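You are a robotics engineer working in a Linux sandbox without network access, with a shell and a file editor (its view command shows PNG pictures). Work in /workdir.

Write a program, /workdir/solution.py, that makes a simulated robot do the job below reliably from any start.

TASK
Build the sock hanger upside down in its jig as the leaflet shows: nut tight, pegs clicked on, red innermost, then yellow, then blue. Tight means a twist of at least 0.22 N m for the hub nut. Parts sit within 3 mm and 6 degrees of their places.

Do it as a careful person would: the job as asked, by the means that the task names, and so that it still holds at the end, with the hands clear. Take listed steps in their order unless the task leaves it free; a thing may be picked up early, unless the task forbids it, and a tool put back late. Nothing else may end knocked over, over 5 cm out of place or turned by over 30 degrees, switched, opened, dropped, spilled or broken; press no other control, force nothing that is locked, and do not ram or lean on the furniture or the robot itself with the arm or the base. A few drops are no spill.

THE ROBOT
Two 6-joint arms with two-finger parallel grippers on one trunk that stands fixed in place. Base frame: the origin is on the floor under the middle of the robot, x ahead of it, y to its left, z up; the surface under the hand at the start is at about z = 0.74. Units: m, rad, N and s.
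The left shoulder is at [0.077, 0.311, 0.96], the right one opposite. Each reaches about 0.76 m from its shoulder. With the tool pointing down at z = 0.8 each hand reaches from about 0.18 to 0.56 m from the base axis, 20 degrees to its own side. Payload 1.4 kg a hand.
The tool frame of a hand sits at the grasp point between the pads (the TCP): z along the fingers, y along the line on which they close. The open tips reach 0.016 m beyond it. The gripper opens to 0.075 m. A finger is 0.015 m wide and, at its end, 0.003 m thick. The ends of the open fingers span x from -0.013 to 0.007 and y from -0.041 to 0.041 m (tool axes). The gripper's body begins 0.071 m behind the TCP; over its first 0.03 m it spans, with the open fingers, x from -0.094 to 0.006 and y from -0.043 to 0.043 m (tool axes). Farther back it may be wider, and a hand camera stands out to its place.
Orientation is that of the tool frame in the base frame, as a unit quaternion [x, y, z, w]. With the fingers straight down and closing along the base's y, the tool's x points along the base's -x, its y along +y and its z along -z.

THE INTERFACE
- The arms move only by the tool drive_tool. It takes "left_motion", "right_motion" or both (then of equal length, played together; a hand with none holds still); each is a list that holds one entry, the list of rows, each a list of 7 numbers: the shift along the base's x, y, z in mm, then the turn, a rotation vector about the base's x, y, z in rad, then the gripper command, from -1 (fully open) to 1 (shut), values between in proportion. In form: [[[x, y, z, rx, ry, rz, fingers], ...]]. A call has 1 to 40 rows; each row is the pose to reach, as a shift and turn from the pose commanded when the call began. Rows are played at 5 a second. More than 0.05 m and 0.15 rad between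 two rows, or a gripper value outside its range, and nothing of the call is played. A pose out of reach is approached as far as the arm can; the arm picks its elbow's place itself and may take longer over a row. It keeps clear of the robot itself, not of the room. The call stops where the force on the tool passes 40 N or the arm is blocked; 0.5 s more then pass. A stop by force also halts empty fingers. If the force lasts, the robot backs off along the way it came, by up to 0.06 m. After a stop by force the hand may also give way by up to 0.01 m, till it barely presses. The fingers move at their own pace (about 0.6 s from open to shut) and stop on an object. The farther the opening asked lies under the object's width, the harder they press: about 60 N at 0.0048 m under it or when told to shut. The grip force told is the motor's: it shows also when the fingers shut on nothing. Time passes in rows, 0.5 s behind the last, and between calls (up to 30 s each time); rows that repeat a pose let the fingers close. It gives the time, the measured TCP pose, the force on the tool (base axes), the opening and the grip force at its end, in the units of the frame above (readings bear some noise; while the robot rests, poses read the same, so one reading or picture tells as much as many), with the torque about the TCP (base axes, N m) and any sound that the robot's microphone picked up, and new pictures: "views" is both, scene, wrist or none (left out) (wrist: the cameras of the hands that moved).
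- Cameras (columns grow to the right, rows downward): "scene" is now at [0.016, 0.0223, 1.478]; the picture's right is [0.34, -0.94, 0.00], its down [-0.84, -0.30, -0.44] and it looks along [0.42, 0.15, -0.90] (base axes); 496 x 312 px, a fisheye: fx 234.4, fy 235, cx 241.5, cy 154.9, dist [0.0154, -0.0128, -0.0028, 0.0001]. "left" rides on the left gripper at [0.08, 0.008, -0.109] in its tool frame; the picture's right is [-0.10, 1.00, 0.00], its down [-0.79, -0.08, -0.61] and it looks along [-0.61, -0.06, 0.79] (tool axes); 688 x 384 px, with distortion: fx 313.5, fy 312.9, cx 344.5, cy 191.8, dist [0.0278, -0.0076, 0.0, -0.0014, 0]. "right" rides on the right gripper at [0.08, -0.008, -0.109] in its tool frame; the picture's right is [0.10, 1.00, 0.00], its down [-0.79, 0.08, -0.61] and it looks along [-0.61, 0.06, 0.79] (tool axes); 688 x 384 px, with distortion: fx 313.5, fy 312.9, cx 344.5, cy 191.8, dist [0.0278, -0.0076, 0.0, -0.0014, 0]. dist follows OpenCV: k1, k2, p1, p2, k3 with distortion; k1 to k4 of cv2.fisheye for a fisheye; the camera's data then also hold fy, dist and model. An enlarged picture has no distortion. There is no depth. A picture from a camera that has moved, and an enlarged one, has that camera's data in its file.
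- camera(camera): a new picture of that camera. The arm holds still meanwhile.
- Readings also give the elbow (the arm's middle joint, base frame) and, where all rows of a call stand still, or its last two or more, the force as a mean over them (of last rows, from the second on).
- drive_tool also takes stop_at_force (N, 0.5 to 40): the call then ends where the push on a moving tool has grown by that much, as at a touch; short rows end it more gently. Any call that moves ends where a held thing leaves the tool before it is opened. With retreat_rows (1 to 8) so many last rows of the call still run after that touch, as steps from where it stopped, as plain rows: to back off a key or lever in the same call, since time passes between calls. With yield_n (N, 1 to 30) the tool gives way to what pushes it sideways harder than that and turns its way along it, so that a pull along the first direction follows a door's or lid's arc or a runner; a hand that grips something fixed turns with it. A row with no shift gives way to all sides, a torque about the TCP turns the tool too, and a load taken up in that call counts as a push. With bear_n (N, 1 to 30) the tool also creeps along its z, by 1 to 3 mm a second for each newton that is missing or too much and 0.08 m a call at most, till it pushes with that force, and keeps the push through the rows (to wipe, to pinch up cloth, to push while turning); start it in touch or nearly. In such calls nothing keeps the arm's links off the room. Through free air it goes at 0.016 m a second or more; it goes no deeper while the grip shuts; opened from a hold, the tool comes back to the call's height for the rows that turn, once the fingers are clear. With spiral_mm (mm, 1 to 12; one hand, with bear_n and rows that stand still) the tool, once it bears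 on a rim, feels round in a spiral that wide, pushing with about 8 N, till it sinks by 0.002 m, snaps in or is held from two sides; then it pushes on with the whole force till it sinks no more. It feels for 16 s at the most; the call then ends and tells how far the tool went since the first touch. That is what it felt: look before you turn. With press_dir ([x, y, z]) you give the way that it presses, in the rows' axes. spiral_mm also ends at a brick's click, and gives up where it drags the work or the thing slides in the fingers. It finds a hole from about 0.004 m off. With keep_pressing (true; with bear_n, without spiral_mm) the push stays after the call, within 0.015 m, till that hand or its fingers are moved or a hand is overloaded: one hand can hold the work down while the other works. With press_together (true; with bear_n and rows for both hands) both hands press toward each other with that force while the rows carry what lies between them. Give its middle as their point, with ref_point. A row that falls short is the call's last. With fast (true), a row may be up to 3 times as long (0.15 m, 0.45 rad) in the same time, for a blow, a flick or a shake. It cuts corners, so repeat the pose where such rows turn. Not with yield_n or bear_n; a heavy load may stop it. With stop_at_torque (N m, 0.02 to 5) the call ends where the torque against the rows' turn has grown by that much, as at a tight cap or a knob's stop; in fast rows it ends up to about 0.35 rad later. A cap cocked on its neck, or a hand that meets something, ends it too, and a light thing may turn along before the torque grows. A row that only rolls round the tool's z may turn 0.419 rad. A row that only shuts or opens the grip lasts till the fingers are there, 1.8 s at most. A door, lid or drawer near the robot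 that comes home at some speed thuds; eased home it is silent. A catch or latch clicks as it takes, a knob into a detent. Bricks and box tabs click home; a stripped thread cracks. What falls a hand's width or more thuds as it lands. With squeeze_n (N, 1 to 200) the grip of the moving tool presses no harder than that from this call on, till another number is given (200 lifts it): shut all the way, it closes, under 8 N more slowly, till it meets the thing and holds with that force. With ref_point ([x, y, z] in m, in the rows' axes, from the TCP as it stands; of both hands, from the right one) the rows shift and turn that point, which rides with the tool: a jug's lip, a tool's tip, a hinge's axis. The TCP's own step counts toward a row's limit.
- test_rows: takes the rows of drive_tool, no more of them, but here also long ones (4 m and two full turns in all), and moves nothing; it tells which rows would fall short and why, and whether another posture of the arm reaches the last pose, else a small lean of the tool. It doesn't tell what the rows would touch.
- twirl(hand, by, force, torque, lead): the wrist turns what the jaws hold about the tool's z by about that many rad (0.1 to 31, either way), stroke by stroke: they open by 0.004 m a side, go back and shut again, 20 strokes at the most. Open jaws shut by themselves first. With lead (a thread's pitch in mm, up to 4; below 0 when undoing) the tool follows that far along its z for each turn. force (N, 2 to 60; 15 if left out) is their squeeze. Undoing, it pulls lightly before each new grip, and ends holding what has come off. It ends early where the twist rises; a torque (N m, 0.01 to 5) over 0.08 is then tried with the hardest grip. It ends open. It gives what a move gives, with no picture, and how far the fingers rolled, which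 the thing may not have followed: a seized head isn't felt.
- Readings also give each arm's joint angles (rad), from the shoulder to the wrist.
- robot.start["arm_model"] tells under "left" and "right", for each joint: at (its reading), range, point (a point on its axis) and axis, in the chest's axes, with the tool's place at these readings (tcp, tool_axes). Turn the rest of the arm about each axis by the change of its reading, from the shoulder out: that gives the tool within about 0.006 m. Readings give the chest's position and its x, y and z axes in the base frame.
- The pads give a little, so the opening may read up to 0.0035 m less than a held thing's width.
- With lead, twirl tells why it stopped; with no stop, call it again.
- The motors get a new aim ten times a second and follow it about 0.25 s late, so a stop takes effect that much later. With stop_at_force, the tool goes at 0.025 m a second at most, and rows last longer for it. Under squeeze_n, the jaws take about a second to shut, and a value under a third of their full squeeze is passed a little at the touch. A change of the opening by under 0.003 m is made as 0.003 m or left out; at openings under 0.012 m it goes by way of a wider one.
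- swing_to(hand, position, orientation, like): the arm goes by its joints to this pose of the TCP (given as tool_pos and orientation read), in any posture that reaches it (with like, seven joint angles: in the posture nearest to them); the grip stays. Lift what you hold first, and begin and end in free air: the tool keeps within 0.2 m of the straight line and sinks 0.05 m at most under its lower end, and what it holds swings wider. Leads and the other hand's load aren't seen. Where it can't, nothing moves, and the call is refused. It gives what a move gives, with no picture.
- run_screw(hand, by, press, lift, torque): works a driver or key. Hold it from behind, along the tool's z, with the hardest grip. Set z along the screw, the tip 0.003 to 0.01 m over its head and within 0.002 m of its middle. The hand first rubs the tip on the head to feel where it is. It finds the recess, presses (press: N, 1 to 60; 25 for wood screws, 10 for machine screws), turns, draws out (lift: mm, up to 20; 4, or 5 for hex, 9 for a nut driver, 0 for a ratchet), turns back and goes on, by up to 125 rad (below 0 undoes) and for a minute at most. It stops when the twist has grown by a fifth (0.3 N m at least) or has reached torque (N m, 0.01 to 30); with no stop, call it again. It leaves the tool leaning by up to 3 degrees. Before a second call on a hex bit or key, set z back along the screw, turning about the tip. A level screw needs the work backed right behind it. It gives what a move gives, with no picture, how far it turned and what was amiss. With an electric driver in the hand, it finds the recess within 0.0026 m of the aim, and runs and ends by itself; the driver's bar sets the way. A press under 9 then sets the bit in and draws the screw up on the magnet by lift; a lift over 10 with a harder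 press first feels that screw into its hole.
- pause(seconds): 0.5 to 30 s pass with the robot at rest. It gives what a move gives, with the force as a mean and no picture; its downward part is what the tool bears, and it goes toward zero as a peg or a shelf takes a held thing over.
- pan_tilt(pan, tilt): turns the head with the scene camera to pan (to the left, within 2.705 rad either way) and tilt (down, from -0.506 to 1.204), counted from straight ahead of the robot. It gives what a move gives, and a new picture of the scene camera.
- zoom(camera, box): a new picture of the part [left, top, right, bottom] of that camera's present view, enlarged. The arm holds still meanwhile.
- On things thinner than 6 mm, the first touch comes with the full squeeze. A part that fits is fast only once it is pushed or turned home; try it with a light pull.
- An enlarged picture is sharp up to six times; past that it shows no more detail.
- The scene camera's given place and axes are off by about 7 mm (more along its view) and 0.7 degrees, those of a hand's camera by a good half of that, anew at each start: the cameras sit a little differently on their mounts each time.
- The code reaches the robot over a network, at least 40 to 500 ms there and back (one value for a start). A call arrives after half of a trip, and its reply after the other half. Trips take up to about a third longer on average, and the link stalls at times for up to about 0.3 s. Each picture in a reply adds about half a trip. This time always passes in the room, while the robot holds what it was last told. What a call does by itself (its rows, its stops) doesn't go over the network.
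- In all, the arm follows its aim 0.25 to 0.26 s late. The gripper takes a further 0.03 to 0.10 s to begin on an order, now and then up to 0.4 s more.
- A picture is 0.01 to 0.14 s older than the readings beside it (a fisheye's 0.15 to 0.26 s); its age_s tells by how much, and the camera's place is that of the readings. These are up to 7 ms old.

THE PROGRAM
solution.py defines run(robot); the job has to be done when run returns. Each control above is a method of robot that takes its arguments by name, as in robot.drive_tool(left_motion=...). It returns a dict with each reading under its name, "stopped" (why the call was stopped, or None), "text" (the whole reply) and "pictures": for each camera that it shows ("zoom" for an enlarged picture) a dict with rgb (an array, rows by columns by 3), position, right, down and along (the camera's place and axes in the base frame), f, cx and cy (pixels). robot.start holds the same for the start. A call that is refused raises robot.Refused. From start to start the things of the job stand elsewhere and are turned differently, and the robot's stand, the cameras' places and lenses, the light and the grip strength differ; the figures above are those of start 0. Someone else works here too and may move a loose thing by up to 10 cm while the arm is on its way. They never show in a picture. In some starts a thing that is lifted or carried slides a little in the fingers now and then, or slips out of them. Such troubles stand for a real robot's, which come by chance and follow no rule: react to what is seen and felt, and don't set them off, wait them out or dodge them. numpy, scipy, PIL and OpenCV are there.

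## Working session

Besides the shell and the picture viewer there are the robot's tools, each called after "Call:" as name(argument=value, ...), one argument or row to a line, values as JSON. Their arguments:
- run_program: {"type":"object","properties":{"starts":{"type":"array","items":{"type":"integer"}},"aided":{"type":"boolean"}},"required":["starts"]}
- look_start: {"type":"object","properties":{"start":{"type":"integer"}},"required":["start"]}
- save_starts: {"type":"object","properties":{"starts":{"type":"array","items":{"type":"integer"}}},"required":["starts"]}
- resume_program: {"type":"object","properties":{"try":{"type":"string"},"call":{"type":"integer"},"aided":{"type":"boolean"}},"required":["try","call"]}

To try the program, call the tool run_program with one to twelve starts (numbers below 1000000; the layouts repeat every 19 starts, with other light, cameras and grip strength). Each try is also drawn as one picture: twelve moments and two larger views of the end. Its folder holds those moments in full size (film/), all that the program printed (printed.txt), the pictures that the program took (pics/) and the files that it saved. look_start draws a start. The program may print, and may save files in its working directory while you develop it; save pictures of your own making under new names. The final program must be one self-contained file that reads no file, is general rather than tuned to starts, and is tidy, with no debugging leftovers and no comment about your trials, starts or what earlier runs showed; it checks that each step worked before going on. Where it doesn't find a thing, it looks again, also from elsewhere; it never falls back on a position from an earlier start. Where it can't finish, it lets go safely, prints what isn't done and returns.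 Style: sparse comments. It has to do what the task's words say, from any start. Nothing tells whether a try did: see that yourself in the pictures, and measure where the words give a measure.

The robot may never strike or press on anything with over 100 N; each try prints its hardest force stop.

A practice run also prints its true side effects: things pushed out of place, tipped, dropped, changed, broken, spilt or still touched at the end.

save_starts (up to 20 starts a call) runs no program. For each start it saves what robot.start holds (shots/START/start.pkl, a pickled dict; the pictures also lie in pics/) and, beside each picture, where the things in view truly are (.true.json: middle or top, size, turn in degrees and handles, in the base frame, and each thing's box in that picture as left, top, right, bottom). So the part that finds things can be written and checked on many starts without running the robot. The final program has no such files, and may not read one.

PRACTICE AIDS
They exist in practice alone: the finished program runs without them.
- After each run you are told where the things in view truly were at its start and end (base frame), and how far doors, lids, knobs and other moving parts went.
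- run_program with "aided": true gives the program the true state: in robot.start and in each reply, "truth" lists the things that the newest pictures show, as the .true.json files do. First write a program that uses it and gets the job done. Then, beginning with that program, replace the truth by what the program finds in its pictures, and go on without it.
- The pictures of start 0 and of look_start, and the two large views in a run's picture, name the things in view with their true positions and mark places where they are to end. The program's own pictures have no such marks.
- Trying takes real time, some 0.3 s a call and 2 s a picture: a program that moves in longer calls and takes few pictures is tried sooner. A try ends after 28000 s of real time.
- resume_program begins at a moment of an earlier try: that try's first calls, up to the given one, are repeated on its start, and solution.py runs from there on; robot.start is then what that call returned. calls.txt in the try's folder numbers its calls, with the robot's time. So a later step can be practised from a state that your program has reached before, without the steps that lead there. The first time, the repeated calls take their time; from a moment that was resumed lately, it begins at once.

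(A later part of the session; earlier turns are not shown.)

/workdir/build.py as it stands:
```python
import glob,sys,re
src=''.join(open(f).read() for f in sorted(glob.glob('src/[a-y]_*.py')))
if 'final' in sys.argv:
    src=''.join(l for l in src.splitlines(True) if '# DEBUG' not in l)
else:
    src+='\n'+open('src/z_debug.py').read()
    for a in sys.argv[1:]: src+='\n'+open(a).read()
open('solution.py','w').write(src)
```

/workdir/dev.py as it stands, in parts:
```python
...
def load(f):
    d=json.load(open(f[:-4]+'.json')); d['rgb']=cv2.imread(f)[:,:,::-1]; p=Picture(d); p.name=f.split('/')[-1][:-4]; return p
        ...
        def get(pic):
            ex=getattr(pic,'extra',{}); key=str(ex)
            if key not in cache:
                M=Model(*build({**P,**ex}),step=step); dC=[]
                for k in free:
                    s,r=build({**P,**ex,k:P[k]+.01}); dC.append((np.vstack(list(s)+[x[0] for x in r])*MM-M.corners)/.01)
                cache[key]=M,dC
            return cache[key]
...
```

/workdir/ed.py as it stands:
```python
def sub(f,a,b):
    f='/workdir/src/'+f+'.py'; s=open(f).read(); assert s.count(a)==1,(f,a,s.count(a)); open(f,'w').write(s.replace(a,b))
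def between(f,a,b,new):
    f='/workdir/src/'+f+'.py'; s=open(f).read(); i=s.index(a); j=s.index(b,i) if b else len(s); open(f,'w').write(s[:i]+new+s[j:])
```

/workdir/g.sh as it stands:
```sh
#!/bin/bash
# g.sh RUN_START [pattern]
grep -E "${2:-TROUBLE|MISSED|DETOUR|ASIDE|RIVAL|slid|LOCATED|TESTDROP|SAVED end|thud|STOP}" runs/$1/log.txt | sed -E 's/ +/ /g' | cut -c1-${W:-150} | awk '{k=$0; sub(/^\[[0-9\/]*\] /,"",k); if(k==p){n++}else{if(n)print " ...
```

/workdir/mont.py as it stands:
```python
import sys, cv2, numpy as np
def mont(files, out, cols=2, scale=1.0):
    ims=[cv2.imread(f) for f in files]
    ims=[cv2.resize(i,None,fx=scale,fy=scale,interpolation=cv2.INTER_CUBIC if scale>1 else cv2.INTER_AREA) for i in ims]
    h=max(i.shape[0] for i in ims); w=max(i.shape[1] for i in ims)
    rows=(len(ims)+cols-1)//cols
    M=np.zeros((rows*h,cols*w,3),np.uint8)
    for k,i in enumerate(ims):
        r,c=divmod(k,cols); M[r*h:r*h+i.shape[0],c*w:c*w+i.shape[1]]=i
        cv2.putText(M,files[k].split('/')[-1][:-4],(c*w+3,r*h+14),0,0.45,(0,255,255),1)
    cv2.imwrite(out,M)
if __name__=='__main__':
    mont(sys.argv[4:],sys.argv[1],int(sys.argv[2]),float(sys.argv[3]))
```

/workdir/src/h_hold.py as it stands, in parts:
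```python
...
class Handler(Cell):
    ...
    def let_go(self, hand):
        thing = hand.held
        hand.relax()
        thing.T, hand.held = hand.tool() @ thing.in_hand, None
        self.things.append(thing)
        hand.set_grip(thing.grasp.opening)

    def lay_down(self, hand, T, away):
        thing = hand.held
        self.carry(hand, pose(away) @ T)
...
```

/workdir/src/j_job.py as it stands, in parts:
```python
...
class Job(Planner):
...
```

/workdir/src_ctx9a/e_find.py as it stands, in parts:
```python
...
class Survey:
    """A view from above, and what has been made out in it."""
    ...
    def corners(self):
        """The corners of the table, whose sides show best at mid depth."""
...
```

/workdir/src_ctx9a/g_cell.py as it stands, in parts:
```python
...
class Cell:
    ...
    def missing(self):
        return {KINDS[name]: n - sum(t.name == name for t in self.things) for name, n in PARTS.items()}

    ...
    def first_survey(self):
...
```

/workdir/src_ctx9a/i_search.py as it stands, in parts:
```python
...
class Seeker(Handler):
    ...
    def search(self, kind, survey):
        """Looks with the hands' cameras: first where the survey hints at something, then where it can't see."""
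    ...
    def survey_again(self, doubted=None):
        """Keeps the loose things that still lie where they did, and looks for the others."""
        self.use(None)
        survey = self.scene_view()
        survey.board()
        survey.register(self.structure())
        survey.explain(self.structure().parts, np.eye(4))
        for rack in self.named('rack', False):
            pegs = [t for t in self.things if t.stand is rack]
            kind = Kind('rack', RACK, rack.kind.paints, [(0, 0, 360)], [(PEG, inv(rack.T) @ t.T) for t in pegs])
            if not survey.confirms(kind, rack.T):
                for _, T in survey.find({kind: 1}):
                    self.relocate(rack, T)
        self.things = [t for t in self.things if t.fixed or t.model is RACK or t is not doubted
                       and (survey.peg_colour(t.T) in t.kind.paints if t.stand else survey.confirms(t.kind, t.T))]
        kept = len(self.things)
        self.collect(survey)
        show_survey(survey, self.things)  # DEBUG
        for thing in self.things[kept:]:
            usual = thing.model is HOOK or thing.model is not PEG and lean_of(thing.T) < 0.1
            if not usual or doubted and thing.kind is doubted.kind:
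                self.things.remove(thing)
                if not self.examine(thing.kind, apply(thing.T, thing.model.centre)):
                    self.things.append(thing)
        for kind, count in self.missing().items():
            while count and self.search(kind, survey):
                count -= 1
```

```bash
cd /workdir && cat src/e_find.py; grep -h "found " runs/03[0-3]_start*/log.txt | awk '{print $3,$NF}' | sort | awk '{if($2<0.86) print}' | uniq -c
```

```text
# ---------------------------------------------------------------- finding things on the table

TABLE = 0.74
REGION = 0.10, 0.90, -0.85, 0.85
PAINTS = {'table': (0, 0), 'wood': (0.28, 0.42), 'yellow': (0.2, 1.15), 'red': (1.25, 0.15), 'blue': (-0.35, -0.45),
          'teal': (-0.45, 0.04)}
PEG_COLOURS = ['red', 'yellow', 'blue']
ON_TABLE = spread(15, 15, 0.3, 0.2, 0.2, 10)
ALONE = np.eye(4)


def resting(model, x=0., y=0.):
    """The part, tipped so many degrees, with its middle over the origin and its lowest point at z = 0."""
    R = turn(x=x * DEG) @ turn(y=y * DEG)
    corners = apply(R, model.corners)
    return pose(-np.r_[(corners.min(0) + corners.max(0))[:2] / 2, corners[:, 2].min()]) @ R


class Kind:
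    """A sort of thing: its shape and paints, and the ways it can lie, each with the yaw after which it repeats."""

    def __init__(self, name, model, paints, rests, extras=()):
        self.name, self.model, self.paints = name, model, paints
        self.rests = [(resting(model, x, y), period * DEG) for x, y, period in rests]
        self.parts = [(model, ALONE)] + list(extras)

    def at_rest(self, T):
        """The pose, close to T, in which such a thing lies on the bare table; or None."""
        for (rest, _), U in product(self.rests, alike(self.model, T)):
            foot = U @ inv(rest)
            if lean_of(foot) < min(7 * DEG, 0.004 / self.model.radius) and abs(foot[2, 3] - TABLE) < 2.5 * MM:
                return flat(*foot[:2, 3], TABLE, yaw_of(foot)) @ rest
        return None


KINDS = {k.name: k for k in [
    Kind('jig', JIG, ['wood'], [(0, 0, 180)]),
    Kind('rack', RACK, ['wood'] + PEG_COLOURS, [(0, 0, 180)], [(PEG, T) for T in RACK_PLACES]),
    Kind('hook', HOOK, ['teal'], [(-80, 0, 360), (80, 0, 360)]),
    Kind('hub', HUB, ['teal'], [(0, 0, 90), (180, 0, 90)]),
    Kind('nut', NUT, ['teal'], [(0, 0, 1), (180, 0, 1)]),
    Kind('arm', ARM, ['white'], [(0, 0, 360), (90, 0, 360), (-90, 0, 360)]),
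    *[Kind(c + ' peg', PEG, [c], [(0, 0, 180), (90, 0, 360), (0, 97, 360)]) for c in PEG_COLOURS]]}
PARTS = {'hook': 1, 'hub': 1, 'arm': 4, 'nut': 1, 'red peg': 4, 'yellow peg': 4, 'blue peg': 4}


def from_above(pictures, camera, size=1.25 * MM):
    """One picture, as if looking straight down, out of several that were taken from one spot."""
    x0, x1, y0, y1 = REGION
    rows, columns = np.mgrid[:int((x1 - x0) / size), :int((y1 - y0) / size)]
    ground = np.c_[x1 - rows.ravel() * size, y1 - columns.ravel() * size, np.full(rows.size, TABLE)]
    X = apply(inv(camera), ground)
    rgb, depth = np.zeros((*rows.shape, 3), np.uint8), np.zeros(rows.shape)
    for p in pictures:
        uv = p.project(X).reshape(*rows.shape, 2)
        inside = np.minimum(uv, [p.w - 1, p.h - 1] - uv).min(2) * (X[:, 2] > 0.6 * np.linalg.norm(X, axis=1) - 0.2).reshape(rows.shape)
        better = inside > depth
        rgb[better], depth[better] = p.sample(p.rgb, uv)[better], inside[better]
    x, y, z = camera[:3, 3]
    view = Picture(dict(rgb=rgb, position=(x, y, z), right=(0, -1, 0), down=(-1, 0, 0), along=(0, 0, -1),
                        f=(z - TABLE) / size, cx=(y1 - y) / size, cy=(x1 - x) / size))
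    view.covered = depth > 0
    view.middle = (np.abs(ground[:, :2] - [0.42, 0]) < [0.2, 0.62]).all(1).reshape(rows.shape)
    return view


def paint_map(picture, middle):
    """The paint of each pixel, as masks by name, judged against the colour of the table's middle."""
    tone = np.log(picture.soft + 8)
    tone = tone - np.median(tone[middle & (picture.rgb.max(2) > 50)], axis=0)
    hue = tone[..., :2] - tone[..., 1:]
    nearest = np.argmin([((hue - p) ** 2).sum(2) for p in PAINTS.values()], axis=0)
    masks = {name: nearest == k for k, name in enumerate(PAINTS)}
    grey, neutral = tone.mean(2), np.abs(hue - 0.06).max(2) < 0.15
    behind = cv2.medianBlur(np.clip(160 + 80 * grey, 0, 255).astype(np.uint8), 61) / 80 - 2
    masks['pale'] = neutral & (grey > 0.35)
    masks['white'] = neutral & (grey > np.minimum(behind, 0.25) + 0.27)
    masks['table'] &= ~masks['pale'] & (np.abs(hue).max(2) < 0.1) & (grey > -0.55)
    return masks


def shadow(picture, camera, parts, T, corner=(0, 0), shape=None, scale=1.0):
    """The pixels that the parts cover, in the picture or in a window of it."""
    mask = np.zeros(shape or (picture.h, picture.w), np.uint8)
    for model, offset in parts:
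        X = apply(inv(camera) @ T @ offset, model.corners)
        uv, k = np.clip((picture.project(X) - corner) * 8 * scale, -1e5, 1e5).astype(np.int32), 0
        for solid in model.solids:
            if X[k:k + len(solid), 2].min() > 0.01:
                cv2.fillConvexPoly(mask, cv2.convexHull(uv[k:k + len(solid)]), 1, shift=3)
            k += len(solid)
    return mask


def grown(mask, pixels):
    return cv2.dilate(mask.astype(np.uint8), cv2.getStructuringElement(cv2.MORPH_ELLIPSE, (2 * pixels + 1,) * 2))


def square(side):
    return np.ones((side, side), np.uint8)


def largest(mask):
    count, labels = cv2.connectedComponents(mask)
    return (labels == 1 + np.bincount(labels.ravel(), minlength=count + 1)[1:].argmax()).astype(np.uint8)


def filled(mask):
    return cv2.fillConvexPoly(np.zeros_like(mask), cv2.convexHull(cv2.findNonZero(mask)), 1) if mask.any() else mask


def hole_darkness(picture, camera, T):
    """How much darker an arm is at its hole than on either side of it."""
    at = [picture.project(apply(inv(camera) @ T, circle(1.2, 12, ARM_HOLE + x, 0, 6) * MM)) for x in (0, -7, 7)]
    hole, *sides = (picture.sample(picture.tone, uv[None]).mean() for uv in at)
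    return min(sides) - hole


class Survey:
    """A view from above, and what has been made out in it."""

    def __init__(self, pictures, camera):
        self.view = view = from_above(pictures, camera)
        self.camera = view.told
        self.masks = paint_map(view, view.middle)
        self.bare = largest(cv2.morphologyEx(self.masks['table'].astype(np.uint8), cv2.MORPH_OPEN, square(5)))
        self.top = filled(self.bare | self.masks['table'] & view.middle)
        self.taken = ~view.covered
        self.bodies = []
        self.explain([(LEDGE, ALONE)], ALONE)

    def register(self, jig):
        """Corrects the camera by the jig, a body; returns the correction."""
        before = self.camera
        self.camera = fit([self.view], before, spread(7, 7, 9, 0.7, 0.7, 0.7), [jig] + self.bodies)[0]
        return self.camera @ inv(before)

    def explain(self, parts, T):
        self.taken |= grown(shadow(self.view, self.camera, parts, T), 2) > 0
        self.bodies.append(Body(parts, T, weight=0))

    def ground(self, uv, height=0.0):
        rays = self.view.rays(uv) @ self.camera[:3, :3].T
        return self.camera[:3, 3] + rays * (TABLE + height - self.camera[2, 3]) / rays[:, 2:]

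    def corners(self):
        """The corners of the table, whose sides show best at mid depth."""
        points = self.ground(np.argwhere(self.bare.T)[::7])
        middle = np.abs(points[:, 0] - 0.47) < 0.2
        frame = min((turn(z=a) for a in np.arange(-0.4, 0.4, 0.005)), key=lambda T: np.ptp(points[middle] @ T[:3, 1]))
        x, y, _ = apply(inv(frame), points).T
        sides = y[middle].min(), y[middle].max()
        x = x[(y > sides[0] + 0.03) & (y < sides[1] - 0.03)]
        return apply(frame, np.array(list(product((x.min(), x.max()), sides, [TABLE]))))

    def board(self):
        """The two ends of the leaflet's foot, or None."""
        sheet = largest(cv2.morphologyEx(self.masks['pale'].astype(np.uint8), cv2.MORPH_CLOSE, square(7)) & self.top)
        if sheet.sum() < 4000:
            return None
        sheet = largest(cv2.morphologyEx(filled(sheet) & ~self.bare, cv2.MORPH_OPEN, square(29)))
        if sheet.sum() < 4000:
            return None
        self.taken |= (grown(filled(sheet), 3) > 0) & ~self.paint(KINDS['rack'])
        corners = self.ground(np.argwhere(sheet)[:, ::-1])
        return np.array([corners[np.argmin(corners[:, 0] - side * 0.5 * corners[:, 1])] for side in (1, -1)])

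    def paint(self, kind):
        return np.any([self.masks[p] for p in kind.paints], axis=0)

    def seeds(self, kind, radius):
        """Pixels around which enough of the kind's paint is left unexplained."""
        free = (self.paint(kind) & ~self.taken & (grown(self.top, 25) > 0)).astype(np.uint8)
        area = self.outline(kind, flat(0.45, 0, TABLE, 0) @ kind.rests[0][0])[1].sum()
        count, labels, stats, centres = cv2.connectedComponentsWithStats(cv2.morphologyEx(free, cv2.MORPH_CLOSE, square(5)))
        found = []
        for k in 1 + np.argsort(-stats[1:, cv2.CC_STAT_AREA])[:8]:
            if stats[k, cv2.CC_STAT_AREA] > 0.25 * area:
                found.append(centres[k])
                pixels = np.argwhere(labels == k)[:, ::-1].astype(np.float32)
                if np.linalg.norm(pixels - centres[k], axis=1).max() > 1.35 * radius + 5 and len(pixels) > 1.2 * area:
                    parts = min(6, 2 + int(len(pixels) / area))
                    found += list(cv2.kmeans(pixels, parts, None, (cv2.TERM_CRITERIA_MAX_ITER, 10, 0), 1, cv2.KMEANS_PP_CENTERS)[2])
        return [tuple(int(v) for v in seed) for seed in found]

    def outline(self, kind, T, *window):
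        """Masks of what the thing covers and of where its paint must show: of an arm, only the top is bright."""
        whole = shadow(self.view, self.camera, kind.parts, T, *window)
        if kind.model is not ARM:
            return whole, whole
        return whole, whole & shadow(self.view, self.camera, kind.parts, shift(z=0.012) @ T, *window)

    def guesses(self, kind, seed, radius, rest, period):
        """Poses near the seed whose outline is filled with the kind's paint, best first."""
        value = np.where(self.paint(kind), 1, -1).astype(np.float32)
        value[self.taken] = 0
        k = 2 if radius > 55 else 1
        half, span = (int(1.25 * radius) + 35) // k, (radius // 2 + 10) // k
        value = cv2.getRectSubPix(cv2.blur(value, (2 * k - 1,) * 2), (2 * k * (half + span) + 1,) * 2, seed)[::k, ::k]
        spot, found = self.ground([seed], 0.015)[0], []
        for yaw in np.arange(0, period - 1e-6, min(6 * DEG, 0.006 / kind.model.radius)):
            T = flat(spot[0], spot[1], TABLE, yaw) @ rest
            whole, inside = self.outline(kind, T, np.array(seed) - k * half, (2 * half + 1,) * 2, 1 / k)
            around = grown(whole, 1 + 4 // k) - grown(whole, 1)
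            template = (inside / inside.sum() - around / around.sum()).astype(np.float32) / 2
            _, score, _, at = cv2.minMaxLoc(cv2.matchTemplate(value, template, cv2.TM_CCORR))
            step = np.diff(self.ground([seed, seed + k * (np.array(at) - span)], 0.015), axis=0)[0]
            found.append((score, pose(step) @ T))
        return sorted(found, key=lambda g: -g[0])

    def rate(self, kind, T):
        """Fits the kind near T; returns how well paint and edges agree, and the pose."""
        rest = inv(flat(*T[:2, 3], TABLE, 0)) @ T
        body = Body([(m, rest @ offset) for m, offset in kind.parts], T @ inv(rest), ON_TABLE)
        reaches = (12, 9, 6, 4, 3, 3) if kind.model is JIG else (7, 5, 4, 3, 3)
        fit([self.view], self.camera, EXACT, [body] + self.bodies, reaches)
        T = body.T @ rest
        whole, inside = self.outline(kind, T)
        around, paint = (grown(whole, 5) - grown(whole, 2) > 0) & ~self.taken, self.paint(kind)
        core = cv2.erode(inside, square(3)) > 0
        shown = core & ~self.taken
        if shown.sum() <= 0.35 * core.sum():
            return 0, T
        rim = (grown(whole, 1) - whole).sum() / 6
        edges = 0.65 + 0.5 * np.tanh((body.match - 0.35) * body.seen / rim)
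        score = (paint[shown].mean() - paint[around].sum() / max(1, around.sum())) * edges
        if kind.model is ARM and lean_of(T) < 0.3:
            score += 0.3 * np.clip(hole_darkness(self.view, self.camera, T), 0, 0.7)
        return score, T

    def confirms(self, kind, T):
        score, seen = self.rate(kind, T)
        log(f'  confirm {kind.name} {score:.2f}', mmdeg(untwist(inv(T) @ seen)))  # DEBUG
        there = score > 0.55 and np.linalg.norm(apply(T, kind.model.corners) - apply(seen, kind.model.corners), axis=1).mean() < 8 * MM
        if there:
            self.explain(kind.parts, seen)
        return there

    def edge_score(self, kind, T):
        body = Body(kind.parts, T)
        edges = edge_points(self.view, self.camera, [body])[0]
        if not len(edges):
            return 0
        _, uv, normal, weight = project_edges(self.view, body.in_camera(self.camera), edges)
        way = np.round(np.arctan2(normal[:, 1], normal[:, 0]) / np.pi * 8).astype(int) % 8
        u, v = np.round(uv).astype(int).T
        maps = self.view.oriented()
        return max(maps[way, v + j, u + i] @ weight for i in (-2, 0, 2) for j in (-2, 0, 2)) / weight.sum()

    def find(self, wanted):
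        """Looks for so many things of each kind; returns (kind, pose) pairs."""
        wanted, options, found = {kind: n for kind, n in wanted.items() if n > 0}, [], []
        for kind in wanted:
            radius = int(kind.model.radius * self.view.f[0] / (self.camera[2, 3] - TABLE))
            for seed in self.seeds(kind, radius):
                for k, (rest, period) in enumerate(kind.rests):
                    guesses = self.guesses(kind, seed, radius, rest, period)[:12]
                    guesses = [(s + self.edge_score(kind, T), T) for s, T in guesses if s > max(0.4, guesses[0][0] - 0.15)]
                    tried = []
                    for _, T in sorted(guesses, key=lambda g: -g[0]):
                        if len(tried) < 2 and all(np.linalg.norm(rotvec(inv(T) @ U)) > 15 * DEG for U in tried):
                            tried.append(T)
                    if tried and kind.model is ARM:
                        tried[1:] = [tried[0] @ inv(rest) @ turn(z=np.pi) @ rest]
                        slid = [T @ shift(x=x * MM) for T in tried for x in range(-70, 71, 2)]
                        tried += [max(slid, key=partial(hole_darkness, self.view, self.camera))] * (k == 0)
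                    for T in tried:
                        score, T = self.rate(kind, T)
                        options.append((score - 0.04 * (k > 0), T, kind))
        self.options = options  # DEBUG
        for score, T, kind in sorted(options, key=lambda o: -o[0]):
            inside = shadow(self.view, self.camera, kind.parts, T) > 0
            if wanted[kind] and score > 0.5 and self.taken[inside].mean() < 0.6:
                wanted[kind] -= 1
                found.append((kind, T))
                log(f'  found {kind.name} {T[:2, 3] / MM} yaw {yaw_of(T) / DEG:.0f} lean {lean_of(T) / DEG:.0f} score {score:.2f}')  # DEBUG
                self.explain(kind.parts, T)
        return found

    def peg_colour(self, T):
        """The paint of the peg that stands at T, or None."""
        top = apply(inv(self.camera) @ T, box(-3, 3, -3, 3, 55, 68) * MM)
        u, v = np.round(self.view.project(top)).astype(int).T
        votes = [self.masks[c][v, u].mean() for c in PEG_COLOURS]
        return PEG_COLOURS[np.argmax(votes)] if max(votes) > 0.5 else None
      1 arm 0.66
      4 arm 0.69
      2 arm 0.70
      1 blue 0.54
      2 blue 0.74
      1 blue 0.75
      3 blue 0.76
      1 hook 0.74
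      6 hook 0.76
      1 hook 0.83
      4 hook 0.84
      3 hook 0.85
      1 jig 0.74
      1 jig 0.75
      1 jig 0.76
      1 jig 0.79
      1 jig 0.80
      1 jig 0.85
      1 rack 0.58
      1 red 0.64
      2 red 0.85
      4 yellow 0.71
      3 yellow 0.72
```

View /workdir/runs/033_start18/survey_193.jpg

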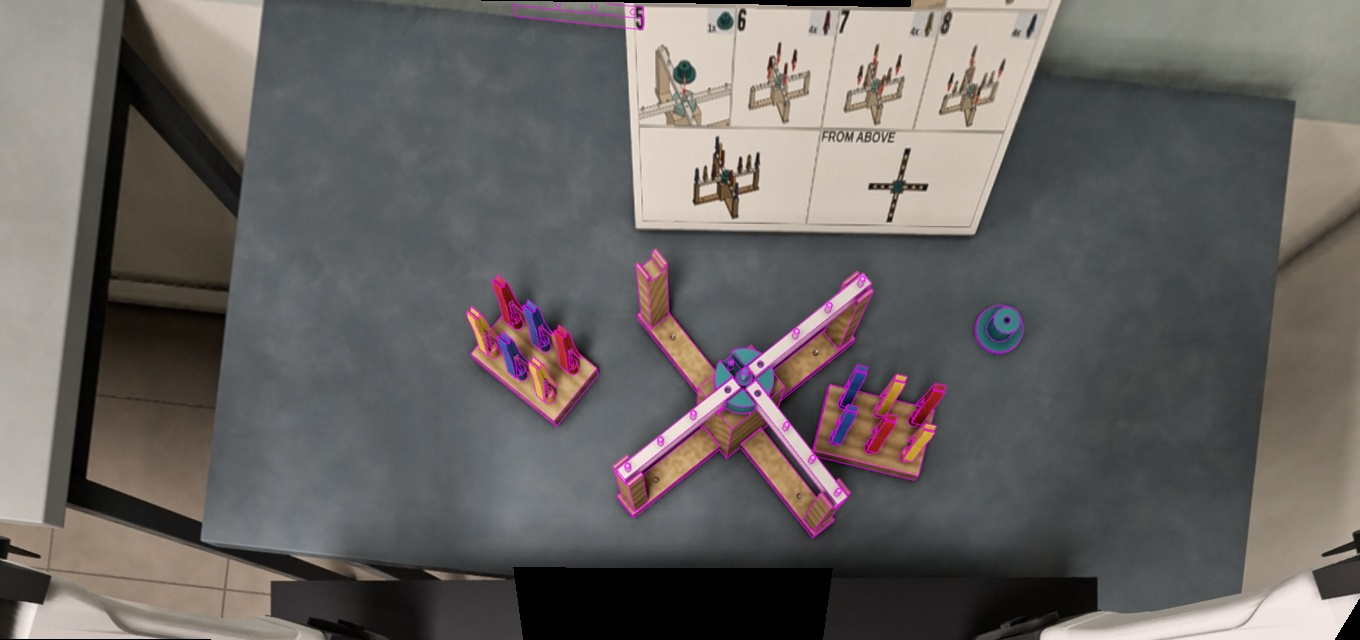

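```bash
cd /workdir && cat > /tmp/e.py <<'E'
from ed import *
sub('e_find','if shown.sum() <= 0.35 * core.sum():','if shown.sum() <= 0.35 * core.sum() or self.top[shown].mean() < 0.7:')
sub('i_search','kept = len(self.things)\n','kept, unsure = len(self.things), []\n')
sub('i_search','''                    self.things.append(thing)
        for kind, count in self.missing().items():
            while count and self.search(kind, survey):
                count -= 1
''','''                    (unsure if doubted else self.things).append(thing)
        for kind, count in self.missing().items():
            while count and self.search(kind, survey):
                count -= 1
            self.things += [t for t in unsure if t.kind is kind][:count]
''')
E
python3 - < /tmp/e.py; python3 build.py; cat sv.py; cat dev.py | head -70; ls runs/03[0-3]*/pics | grep -c png; ls runs/033_start18/pics | head -30
```

```text
import sys; sys.path.insert(0,'/workdir')
from dev import *
import dev
def survey_offline(d):
    c,pics=offline(d)
    c.scene_view=lambda: Survey(pics,c.scene_fix@pics[0].told)
    c.first_survey()
    pickle.dump(dict(things=[(t.name,t.T) for t in c.things],board=c.board),open(d+'/survey.pkl','wb'))
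    print(d,{k.name:n for k,n in c.missing().items() if n})
for d in sys.argv[1:]: survey_offline(d)
import json,glob,pickle,sys,time
import os
os.environ.setdefault('OPENBLAS_NUM_THREADS','1')
for _f in sorted(glob.glob('/workdir/src/[a-y]_*.py')): exec(compile(open(_f).read(),_f,'exec'))
np.set_printoptions(precision=4, suppress=True, linewidth=170)
log=print
def show(*a): pass
def mmdeg(v): return np.round(np.array(v)/np.repeat([MM,DEG],3),2)
def load(f):
    d=json.load(open(f[:-4]+'.json')); d['rgb']=cv2.imread(f)[:,:,::-1]; p=Picture(d); p.name=f.split('/')[-1][:-4]; return p
def visible(pic,model,T,others=()):
    eye=inv(T)[:3,3]; i=model.outline(eye)
    Xc=apply(T,model.X[i]); uv=pic.project(Xc)
    ok=pic.holds(uv,3)&(Xc[:,2]>.02); i=i[ok]
    if len(i): i=i[~model.hides(eye,model.X[i])]
    for m,To in others:
        if len(i): i=i[~m.hides(inv(To)[:3,3],apply(inv(To)@T,model.X[i]))]
    return i
def draw(pic,items,scale=1,col=(0,0,255)):
    im=cv2.resize(pic.rgb[:,:,::-1],None,fx=scale,fy=scale,interpolation=cv2.INTER_CUBIC).copy()
    for k,(m,T) in enumerate(items):
        i=visible(pic,m,T,[x for j,x in enumerate(items) if j!=k])
        if not len(i): continue
        d=m.tangent[i]*m.length[i,None]*.3
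        a=(pic.project(apply(T,m.X[i]-d))+.5)*scale-.5; b=(pic.project(apply(T,m.X[i]+d))+.5)*scale-.5
        for p,q in zip(a,b): cv2.line(im,tuple((p*16).astype(int)),tuple((q*16).astype(int)),col,1,cv2.LINE_AA,4)
    cv2.putText(im,getattr(pic,'name',''),(3,14),0,.45,(0,255,255),1)
    return im
def tile(ims,out,cols=2):
    h=max(i.shape[0] for i in ims); w=max(i.shape[1] for i in ims); rows=(len(ims)+cols-1)//cols
    M=np.zeros((rows*h,cols*w,3),np.uint8)
    for k,i in enumerate(ims):
        r,c=divmod(k,cols); M[r*h:r*h+i.shape[0],c*w:c*w+i.shape[1]]=i
    cv2.imwrite(out,M)
def shapefit(build,P,free,groups,reaches=(12,8,6,4,3,3,3),prior=3.0,mask=None,step=2.5,verbose=True,anchor=None):
    """groups: list of [T_model_in_cam,[pics]]"""
    P=dict(P); P0=dict(P); G0=anchor and [g[2] for g in groups]
    for reach in reaches:
        cache={}
        def get(pic):
            ex=getattr(pic,'extra',{}); key=str(ex)
            if key not in cache:
                M=Model(*build({**P,**ex}),step=step); dC=[]
                for k in free:
                    s,r=build({**P,**ex,k:P[k]+.01}); dC.append((np.vstack(list(s)+[x[0] for x in r])*MM-M.corners)/.01)
                cache[key]=M,dC
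            return cache[key]
        n=len(free); N=n+6*len(groups); Js=[];rs=[];ws=[];gs=[]
        for g,(T,pics,*_) in enumerate(groups):
            for pic in pics:
                M,dC=get(pic); i=visible(pic,M,T)
                if getattr(pic,'sil',0) and len(i): i=silhouette(pic,M,T,i)
                if len(i)<5: continue
                X=M.X[i]; uv=pic.project(apply(T,X))
                tn=pic.project(apply(T,X+1e-4*M.tangent[i]))-uv; fs=np.linalg.norm(tn,axis=1)/1e-4
                nr=unit(tn)[:,::-1]*[-1,1]
                rr=max(3,int(reach*min(1,pic.f[0]/700)**.5))
                off,w=pic.nearest_edges(uv,nr,rr)
                w=w*np.minimum(1,fs*M.length[i]/6)
                if mask is not None: w=w*mask(pic,uv)
                G=np.stack([((pic.project(apply(T,X+1e-5*e))-uv)*nr).sum(1)/1e-5 for e in np.eye(3)],1)
                J=np.zeros((len(i),N)); a,b,t=[x[i] for x in M.ends]
                for k in range(n): J[:,k]=(G*(dC[k][a]*(1-t[:,None])+dC[k][b]*t[:,None])).sum(1)
                J[:,n+6*g:n+6*g+3]=G; J[:,n+6*g+3:n+6*g+6]=np.cross(X,G)
                Js.append(J);rs.append(off);ws.append(w);gs.append(np.full(len(i),g))
        J=np.vstack(Js);r=np.concatenate(rs);w=np.concatenate(ws);gs=np.concatenate(gs)
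        lam=np.r_[np.full(n,1/prior**2),np.tile([1/.01**2]*3+[1/.1**2]*3,len(groups))]*4
        x0=np.r_[[P0[k]-P[k] for k in free],np.zeros(N-n)]; x=np.zeros(N)
        if anchor:
            lam[n:]=np.tile([1/anchor[0]**2]*3+[1/anchor[1]**2]*3,len(groups))*4; x0[n:]=np.concatenate([untwist(inv(g[0])@T0) for g,T0 in zip(groups,G0)])
10589
000_left.json
000_left.png
000_right.json
000_right.png
000_scene.json
000_scene.png
002_zoom.json
002_zoom.png
004_zoom.json
004_zoom.png
009_zoom.json
009_zoom.png
011_zoom.json
011_zoom.png
015_scene.json
015_scene.png
016_zoom.json
016_zoom.png
017_zoom.json
017_zoom.png
018_zoom.json
018_zoom.png
019_zoom.json
019_zoom.png
024_right.json
024_right.png
026_right.json
026_right.png
029_right.json
029_right.png
```

```bash
cd /workdir && grep -n "def offline" -A22 dev.py; cat feas.py; cat > sv2.py <<'E'
import sys; sys.path.insert(0,'/workdir')
from dev import *
import dev
def survey_offline(d):
    L=[]
    dev.log=lambda *a: L.append(' '.join(map(str,a)))
    files=sorted(glob.glob(d+'/pics/*.png'),key=lambda f:int(f.split('/')[-1].split('_')[0]))
    k=[i for i,f in enumerate(files) if 'scene' in f][1]
    pics=[load(f) for f in files[k+1:k+5]]
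    c=Job.__new__(Job); c.things,c.jig,c.board,c.scene_fix=[],None,[],np.eye(4)
    c.scene_view=lambda: Survey(pics,c.scene_fix@pics[0].told)
    c.first_survey()
    print(d,{k.name:n for k,n in c.missing().items() if n},len(c.board),' '.join(l.split()[1][0]+l.split()[-1] for l in L if float(l.split()[-1])<.9),flush=True)
for d in sys.argv[1:]: survey_offline(d)
E
time ls -d runs/03[0-3]_start* | xargs -P2 -n24 python3 sv2.py
```

```text
99:def offline(d):
100-    n=int(d.split('start')[1])%19
101-    class R: start=pickle.load(open(f'/workdir/shots/{n}/start.pkl','rb'))
102-    c=Job(R); pics=[load(f) for f in sorted(glob.glob(d+'/pics/*zoom.png'))]; pics=[p for p in pics if p.h==496][:4]
103-    if os.path.exists(d+'/survey.pkl'):
104-        sv=pickle.load(open(d+'/survey.pkl','rb')); c.things=[Thing(KINDS[k],T) for k,T in sv['things']]; c.jig=c.things[0]; c.board=sv['board']; c.laid_out=np.vstack([s for t in c.things for s in t.solids()]); c.table=np.vstack([c.laid_out+[x,y,0] for x in(-.03,.2) for y in(-.1,.1)])
105-    for h in c.hands: h.q=PARKED.copy(); h.aim=h.q.copy()
106-    return c,pics
"""Dry run of the planner with an ideal robot (no vision)."""
from dev import *
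import dev,traceback
np.set_printoptions(precision=1)
V='-v' in sys.argv
def dry(d):
    c,_=offline(d); out=[]; rows=[0]
    def lg(*a):
        if V: print(*a)
        if a[0]=='MOUNT': out.append(f"{a[1][0]}:{a[2][0]}{a[-1]}")
        if a[0] in('DETOUR','TROUBLE'): out.append('<'+' '.join(map(str,a))+'>')
    dev.log=lg; dev.mishap=lambda *a:0; dev.truth=lambda *a:''; dev.save=lambda *a:0; c.robot.calls=0; c.robot.Refused=KeyError
    def play(s,aims,**o):
        rows[0]+=len(aims)+4; s.before=s.q; s.aim=aims[-1]; s.q=np.clip(aims[-1],s.chain.low,s.chain.high)
        s.opening=(1-s.grip)/2*FULL_OPEN if s.grip<1 else s.w; s.snaps+=1
    Hand.rest_here=lambda s:0; Hand.play=play; Hand.pressing=lambda s,*a:np.zeros(6)
    for h in c.hands: h.lead[:]=0
    def look(hand,subjects,movers,close=None,rough=False):
        for b in subjects: b.match,b.seen,b.post=1,100,b.cov*.1
    c.look=look; c.find_loose=lambda *a:0; c.survey_again=lambda *a:c.use(None)
    pick=c.pick
    def pk(h,t,g): h.w=g.width; pick(h,t,g)
    c.pick=pk
    def sd(hand,nut,yaw,span):
        nut.T=c.on_stem(TOP_LEVEL,0); c.arc(hand,nut,(yaw,yaw-span)); out.append(f'span{span/DEG:.0f}')
    c.screw_down=sd
    return c,out,rows
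if __name__=='__main__':
  print({k:len(GRASPS[m]) for k,m in dict(hook=HOOK,hub=HUB,nut=NUT,arm=ARM,peg=PEG).items()})
  for d in sys.argv[1:]:
    if d=='-v': continue
    t0=time.time(); c,out,rows=dry(d)
    try:
        for n in PARTS: c.mount_all(n)
    except (Trouble,Hopeless) as e: out.append('FAILED '+str(e))
    print(d[9:],' '.join(out)[:700],'sim',rows[0]//5,'cpu',round(time.time()-t0),flush=True)
runs/032_start57 {} 1 j0.79 h0.88
runs/030_start0 {} 1 j0.75 h0.88
runs/032_start58 {} 1 h0.89
runs/030_start1 {} 1 j0.85 h0.89
runs/030_start17 {} 1 
runs/032_start59 {} 1 h0.85
runs/030_start18 {'arm': 1} 1 
runs/032_start60 {} 1 h0.83
runs/030_start2 {} 1 h0.87
runs/032_start61 {} 1 h0.89
runs/030_start21 {} 1 h0.89
runs/032_start62 {} 1 
runs/030_start22 {} 1 j0.76 h0.84
runs/032_start63 {} 1 
runs/030_start24 {} 1 
runs/032_start70 {} 1 h0.86
runs/032_start71 {} 1 h0.86
runs/030_start32 {} 1 h0.86
runs/032_start72 {} 1 h0.88
runs/030_start33 {} 1 j0.87 h0.86
runs/032_start73 {} 1 h0.88
runs/030_start34 {} 1 h0.87
runs/032_start74 {} 1 
runs/030_start4 {} 1 h0.87
runs/033_start0 {} 1 j0.74 h0.87
runs/031_start40 {} 1 h0.88
runs/033_start10 {} 1 h0.86
runs/031_start41 {} 1 h0.84
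runs/033_start11 {} 1 j0.80 h0.86
runs/033_start12 {} 1 h0.87
runs/031_start43 {} 1 
runs/033_start13 {} 1 h0.86
runs/031_start44 {} 1 
runs/033_start15 {} 1 h0.87
runs/031_start45 {} 1 h0.89
runs/033_start18 {} 1 a0.66
runs/031_start46 {} 1 h0.85
runs/033_start2 {} 1 h0.88
runs/031_start47 {} 1 h0.88
runs/033_start3 {} 1 h0.84
runs/031_start48 {} 1 j0.87 h0.85
runs/033_start7 {} 1 h0.88
runs/031_start49 {} 1 h0.86
runs/033_start8 {} 1 h0.84
runs/031_start50 {} 1 
runs/033_start9 {} 1 h0.89
runs/031_start53 {} 1 h0.87
runs/031_start56 {'arm': 1} 1 
real	3m2.271s
user	5m46.082s
sys	0m3.213s
```

```bash
cd /workdir && cat > /tmp/a.py <<'E'
from dev import *
d='runs/033_start18'
files=sorted(glob.glob(d+'/pics/*.png'),key=lambda f:int(f.split('/')[-1].split('_')[0]))
k=[i for i,f in enumerate(files) if 'scene' in f][1]
pics=[load(f) for f in files[k+1:k+5]]
s=Survey(pics,pics[0].told)
im=s.view.rgb[:,:,::-1].copy()
im[s.bare>0,1]=160; im[(s.top>0)&(s.bare==0),2]=255; im[s.masks['white'],0]=255
cv2.imwrite('v/a.jpg',cv2.resize(im,None,fx=.6,fy=.6))
print(s.corners())
import json
for n in range(19):
    t=json.load(open(glob.glob(f'shots/{n}/pics/*scene.true.json')[0])); t=t['things'] if isinstance(t,dict) else t
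    P=np.array([x.get('middle',x.get('centre')) for x in t if 'leaflet' not in x['name']]); print(n,P.max(0)[:2],P.min(0)[:2],end=' | ')
E
python3 - < /tmp/a.py
```

```text
[[ 0.0718 -0.7126  0.74  ]
 [ 0.2159  0.5922  0.74  ]
 [ 0.8657 -0.8002  0.74  ]
 [ 1.0098  0.5045  0.74  ]]
0 [0.597 0.373] [ 0.318 -0.607] | 1 [0.614 0.532] [ 0.3   -0.438] | 2 [0.505 0.376] [ 0.21  -0.609] | 3 [0.558 0.481] [ 0.336 -0.436] | 4 [0.617 0.511] [ 0.315 -0.494] | 5 [0.536 0.325] [ 0.242 -0.564] | 6 [0.512 0.331] [ 0.236 -0.483] | 7 [0.517 0.352] [ 0.26 -0.6 ] | 8 [0.602 0.509] [ 0.325 -0.351] | 9 [0.656 0.484] [ 0.299 -0.533] | 10 [0.481 0.461] [ 0.199 -0.488] | 11 [0.558 0.5  ] [ 0.268 -0.466] | 12 [0.543 0.384] [ 0.222 -0.496] | 13 [0.493 0.278] [ 0.214 -0.494] | 14 [0.545 0.54 ] [ 0.271 -0.452] | 15 [0.631 0.383] [ 0.335 -0.498] | 16 [0.519 0.295] [ 0.23  -0.508] | 17 [0.488 0.385] [ 0.254 -0.48 ] | 18 [0.54  0.299] [ 0.296 -0.394] | 
```

View /workdir/v/a.jpg

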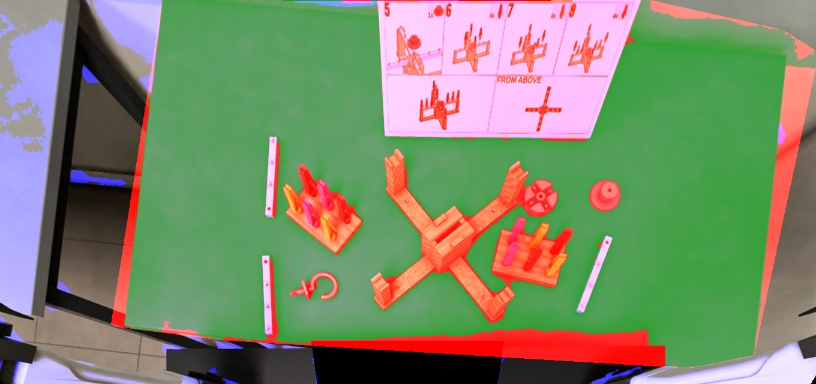

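```bash
cd /workdir && cat > /tmp/e.py <<'E'
from ed import *
sub('e_find','or self.top[shown].mean() < 0.7:','or self.top[shown].mean() < 0.7 or T[0, 3] > REACH:')
sub('e_find','TABLE = 0.74\n','TABLE, REACH = 0.74, 0.78\n')
E
python3 - < /tmp/e.py; sed -i 's/c.arc(hand,nut,(yaw,yaw-span))/c.arc(hand,nut,(yaw,0),(yaw-span,0),(yaw-span,.017),(yaw,.017))/' feas.py; python3 sv2.py runs/033_start18 runs/033_start9; python3 mont.py v/a.jpg 4 0.6 runs/033_start*/end.jpg; ls -d runs/033_start*; python3 - <<'E'
import json,glob,numpy as np
for n in range(19):
    t=json.load(open(glob.glob(f'/workdir/shots/{n}/pics/*scene.true.json')[0])); t=t['things'] if isinstance(t,dict) else t
    print(n,[(x.get('middle',x.get('centre')),x.get('yaw')) for x in t if 'leaflet' in x['name']],end='')
E
```

```text
runs/033_start18 {'arm': 1} 1 
runs/033_start9 {} 1 h0.89
runs/033_start0
runs/033_start10
runs/033_start11
runs/033_start12
runs/033_start13
runs/033_start15
runs/033_start18
runs/033_start2
runs/033_start3
runs/033_start7
runs/033_start8
runs/033_start9
0 []1 []2 []3 []4 []5 []6 []7 []8 []9 []10 []11 []12 []13 []14 []15 []16 []17 []18 []
```

View /workdir/v/a.jpg

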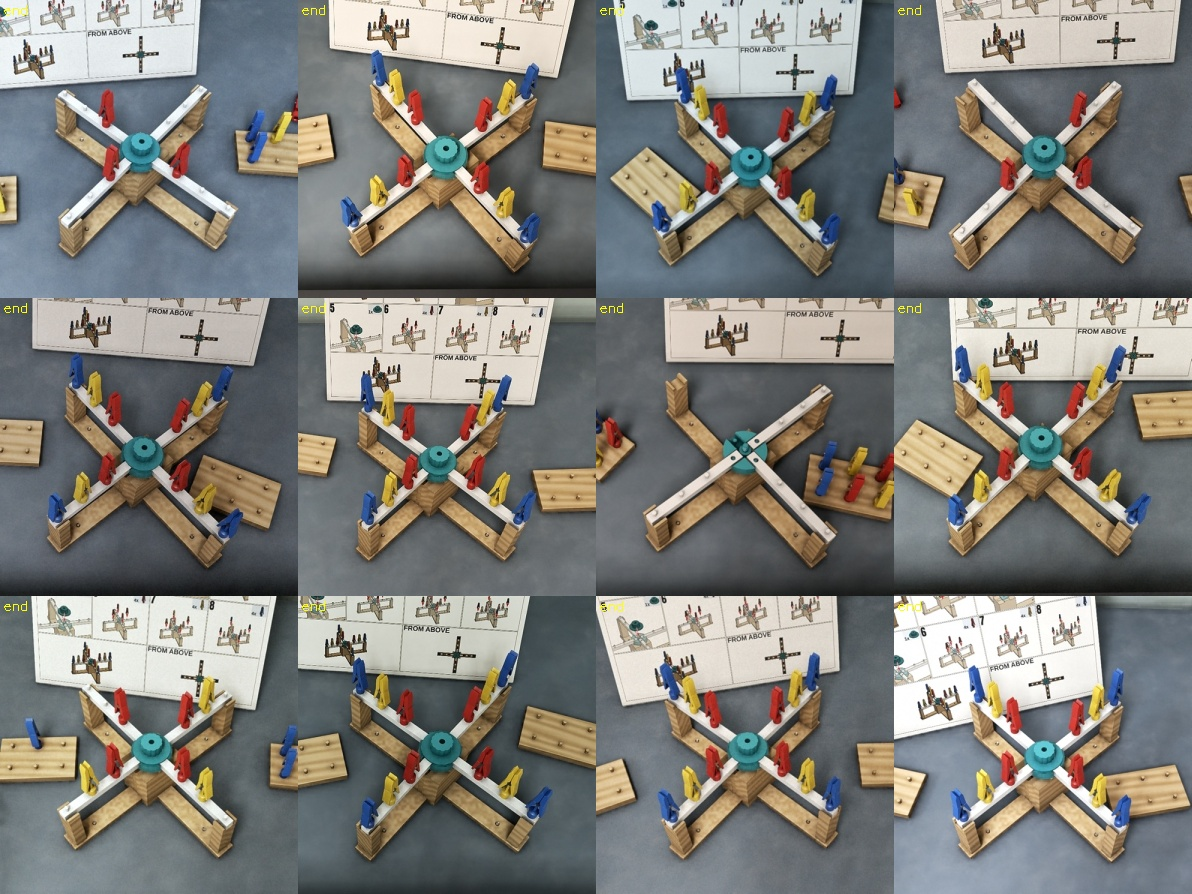

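```bash
cd /workdir && W=200 ./g.sh 033_start3 "TROUBLE|DETOUR|ASIDE|LOCATED|TESTDROP|SAVED end|thud|found yellow" | tail -32; W=200 ./g.sh 033_start0 "TROUBLE|DETOUR|ASIDE|LOCATED|TESTDROP|SAVED end|thud|found red" | tail -32 | head -14; ls runs/033_start3/survey* | tail -3; python3 - <<'E'
import cv2,glob,numpy as np
ims=[]
for r in ('033_start3','033_start0'):
    f=sorted(glob.glob(f'/workdir/runs/{r}/survey_*.jpg'),key=lambda f:int(f.split('_')[-1][:-4]))[-1]
    ims.append(cv2.imread(f)[80:560,200:1160])
cv2.imwrite('/workdir/v/a.jpg',np.vstack(ims))
E
```

```text
[259/73] LOCATED nut 0.84 [ 446.06 -100.72 749.95] up [ 0.01 -0. 1. ] rest True [0.84 0.84 0.84 0.84 0.84 0.84 0.84 0.84]
[555/128] TESTDROP yellow peg [477.99 266.75 840.8 ]
[557/128] TROUBLE Lost test drop
[563/128] found yellow peg [377.08 290.77] yaw -170 lean 97 score 0.72
[572/132] LOCATED yellow peg 0.89 [413.47 298.14 750.08] up [-0.99 -0.01 -0.12] rest True [0.89 0.89 0.89 0.89 0.89 0.89 0.89 0.89]
[597/137] DETOUR blue peg left 0.5 [492.64 465.88 740. ] lean 0.0 25 at [-0. 1.04 62.93] way [ 0. -0.13 -0.99] 0.0
[613/141] TROUBLE Lost the yellow peg lies where it cannot be taken
   x1
[624/141] found yellow peg [376.98 290.48] yaw -170 lean 97 score 0.72
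[633/145] LOCATED yellow peg 0.89 [413.61 298.06 750.31] up [-0.99 -0.01 -0.12] rest True [0.89 0.89 0.89 0.89 0.89 0.89 0.89 0.89]
[633/145] TROUBLE Lost the yellow peg lies where it cannot be taken
   x1
[644/145] found yellow peg [376.97 290.5 ] yaw -170 lean 97 score 0.71
[653/149] LOCATED yellow peg 0.90 [413.54 298.01 750.22] up [-0.99 -0.01 -0.12] rest True [0.9 0.9 0.9 0.9 0.9 0.89 0.89 0.89]
[653/149] TROUBLE Lost the yellow peg lies where it cannot be taken
   x1
[664/149] found yellow peg [377.04 290.48] yaw -170 lean 97 score 0.72
[673/153] LOCATED yellow peg 0.90 [413.66 297.85 750.18] up [-0.99 -0.01 -0.12] rest True [0.9 0.89 0.89 0.89 0.89 0.89 0.89 0.89]
[673/153] TROUBLE Lost the yellow peg lies where it cannot be taken
   x1
[684/153] found yellow peg [376.99 290.5 ] yaw -170 lean 97 score 0.71
[693/157] LOCATED yellow peg 0.90 [413.61 297.97 750.02] up [-0.99 -0.01 -0.12] rest True [0.9 0.9 0.9 0.9 0.9 0.9 0.9 0.9]
[693/157] TROUBLE Lost the yellow peg lies where it cannot be taken
   x1
[704/157] found yellow peg [376.98 290.46] yaw -170 lean 97 score 0.71
[713/161] LOCATED yellow peg 0.89 [413.53 298.15 750.21] up [-0.99 -0.01 -0.12] rest True [0.89 0.89 0.89 0.89 0.89 0.89 0.89 0.89]
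[713/161] TROUBLE Lost the yellow peg lies where it cannot be taken
   x1
[724/161] found yellow peg [376.98 290.51] yaw -170 lean 97 score 0.71
[733/165] LOCATED yellow peg 0.90 [413.51 297.98 750.33] up [-0.99 -0.02 -0.12] rest True [0.9 0.9 0.89 0.89 0.89 0.89 0.89 0.89]
[733/165] TROUBLE Lost the yellow peg lies where it cannot be taken
[737/165] SAVED end call 737 sim 1674.4 real 3423 cpu 223
[206/56] DETOUR arm left 2.0 [ 303.07 -275.54 740. ] lean 1.2074182697257333e-06 186 at [-44.5 0. 19.26] way [ 0.5 0. -0.87] 0.4
[389/90] TESTDROP red peg [ 555.96 -364.71 880.89]
[391/90] TROUBLE Lost test drop
[397/90] found red peg [ 606.77 -369.95] yaw 158 lean 97 score 0.88
[406/94] LOCATED red peg 0.97 [ 640.58 -385.32 750.9 ] up [-0.99 0. -0.13] rest True [0.97 0.96 0.96 0.96 0.96 0.96 0.96 0.96]
[469/109] TROUBLE Lost the red peg lies where it cannot be taken
   x1
[480/109] found red peg [ 606.24 -370.33] yaw 158 lean 97 score 0.88
[490/113] LOCATED red peg 0.97 [ 640.96 -385.26 750.71] up [-0.99 0. -0.12] rest True [0.97 0.97 0.97 0.97 0.97 0.97 0.97 0.97]
[490/113] TROUBLE Lost the red peg lies where it cannot be taken
   x1
[501/113] found red peg [ 606.29 -370.32] yaw 158 lean 97 score 0.87
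[510/117] LOCATED red peg 0.98 [ 640.66 -385.42 750.49] up [-0.99 0. -0.12] rest True [0.98 0.98 0.97 0.97 0.97 0.97 0.97 0.97]
[510/117] TROUBLE Lost the red peg lies where it cannot be taken
runs/033_start3/survey_704.jpg
runs/033_start3/survey_719.jpg
runs/033_start3/survey_724.jpg
```

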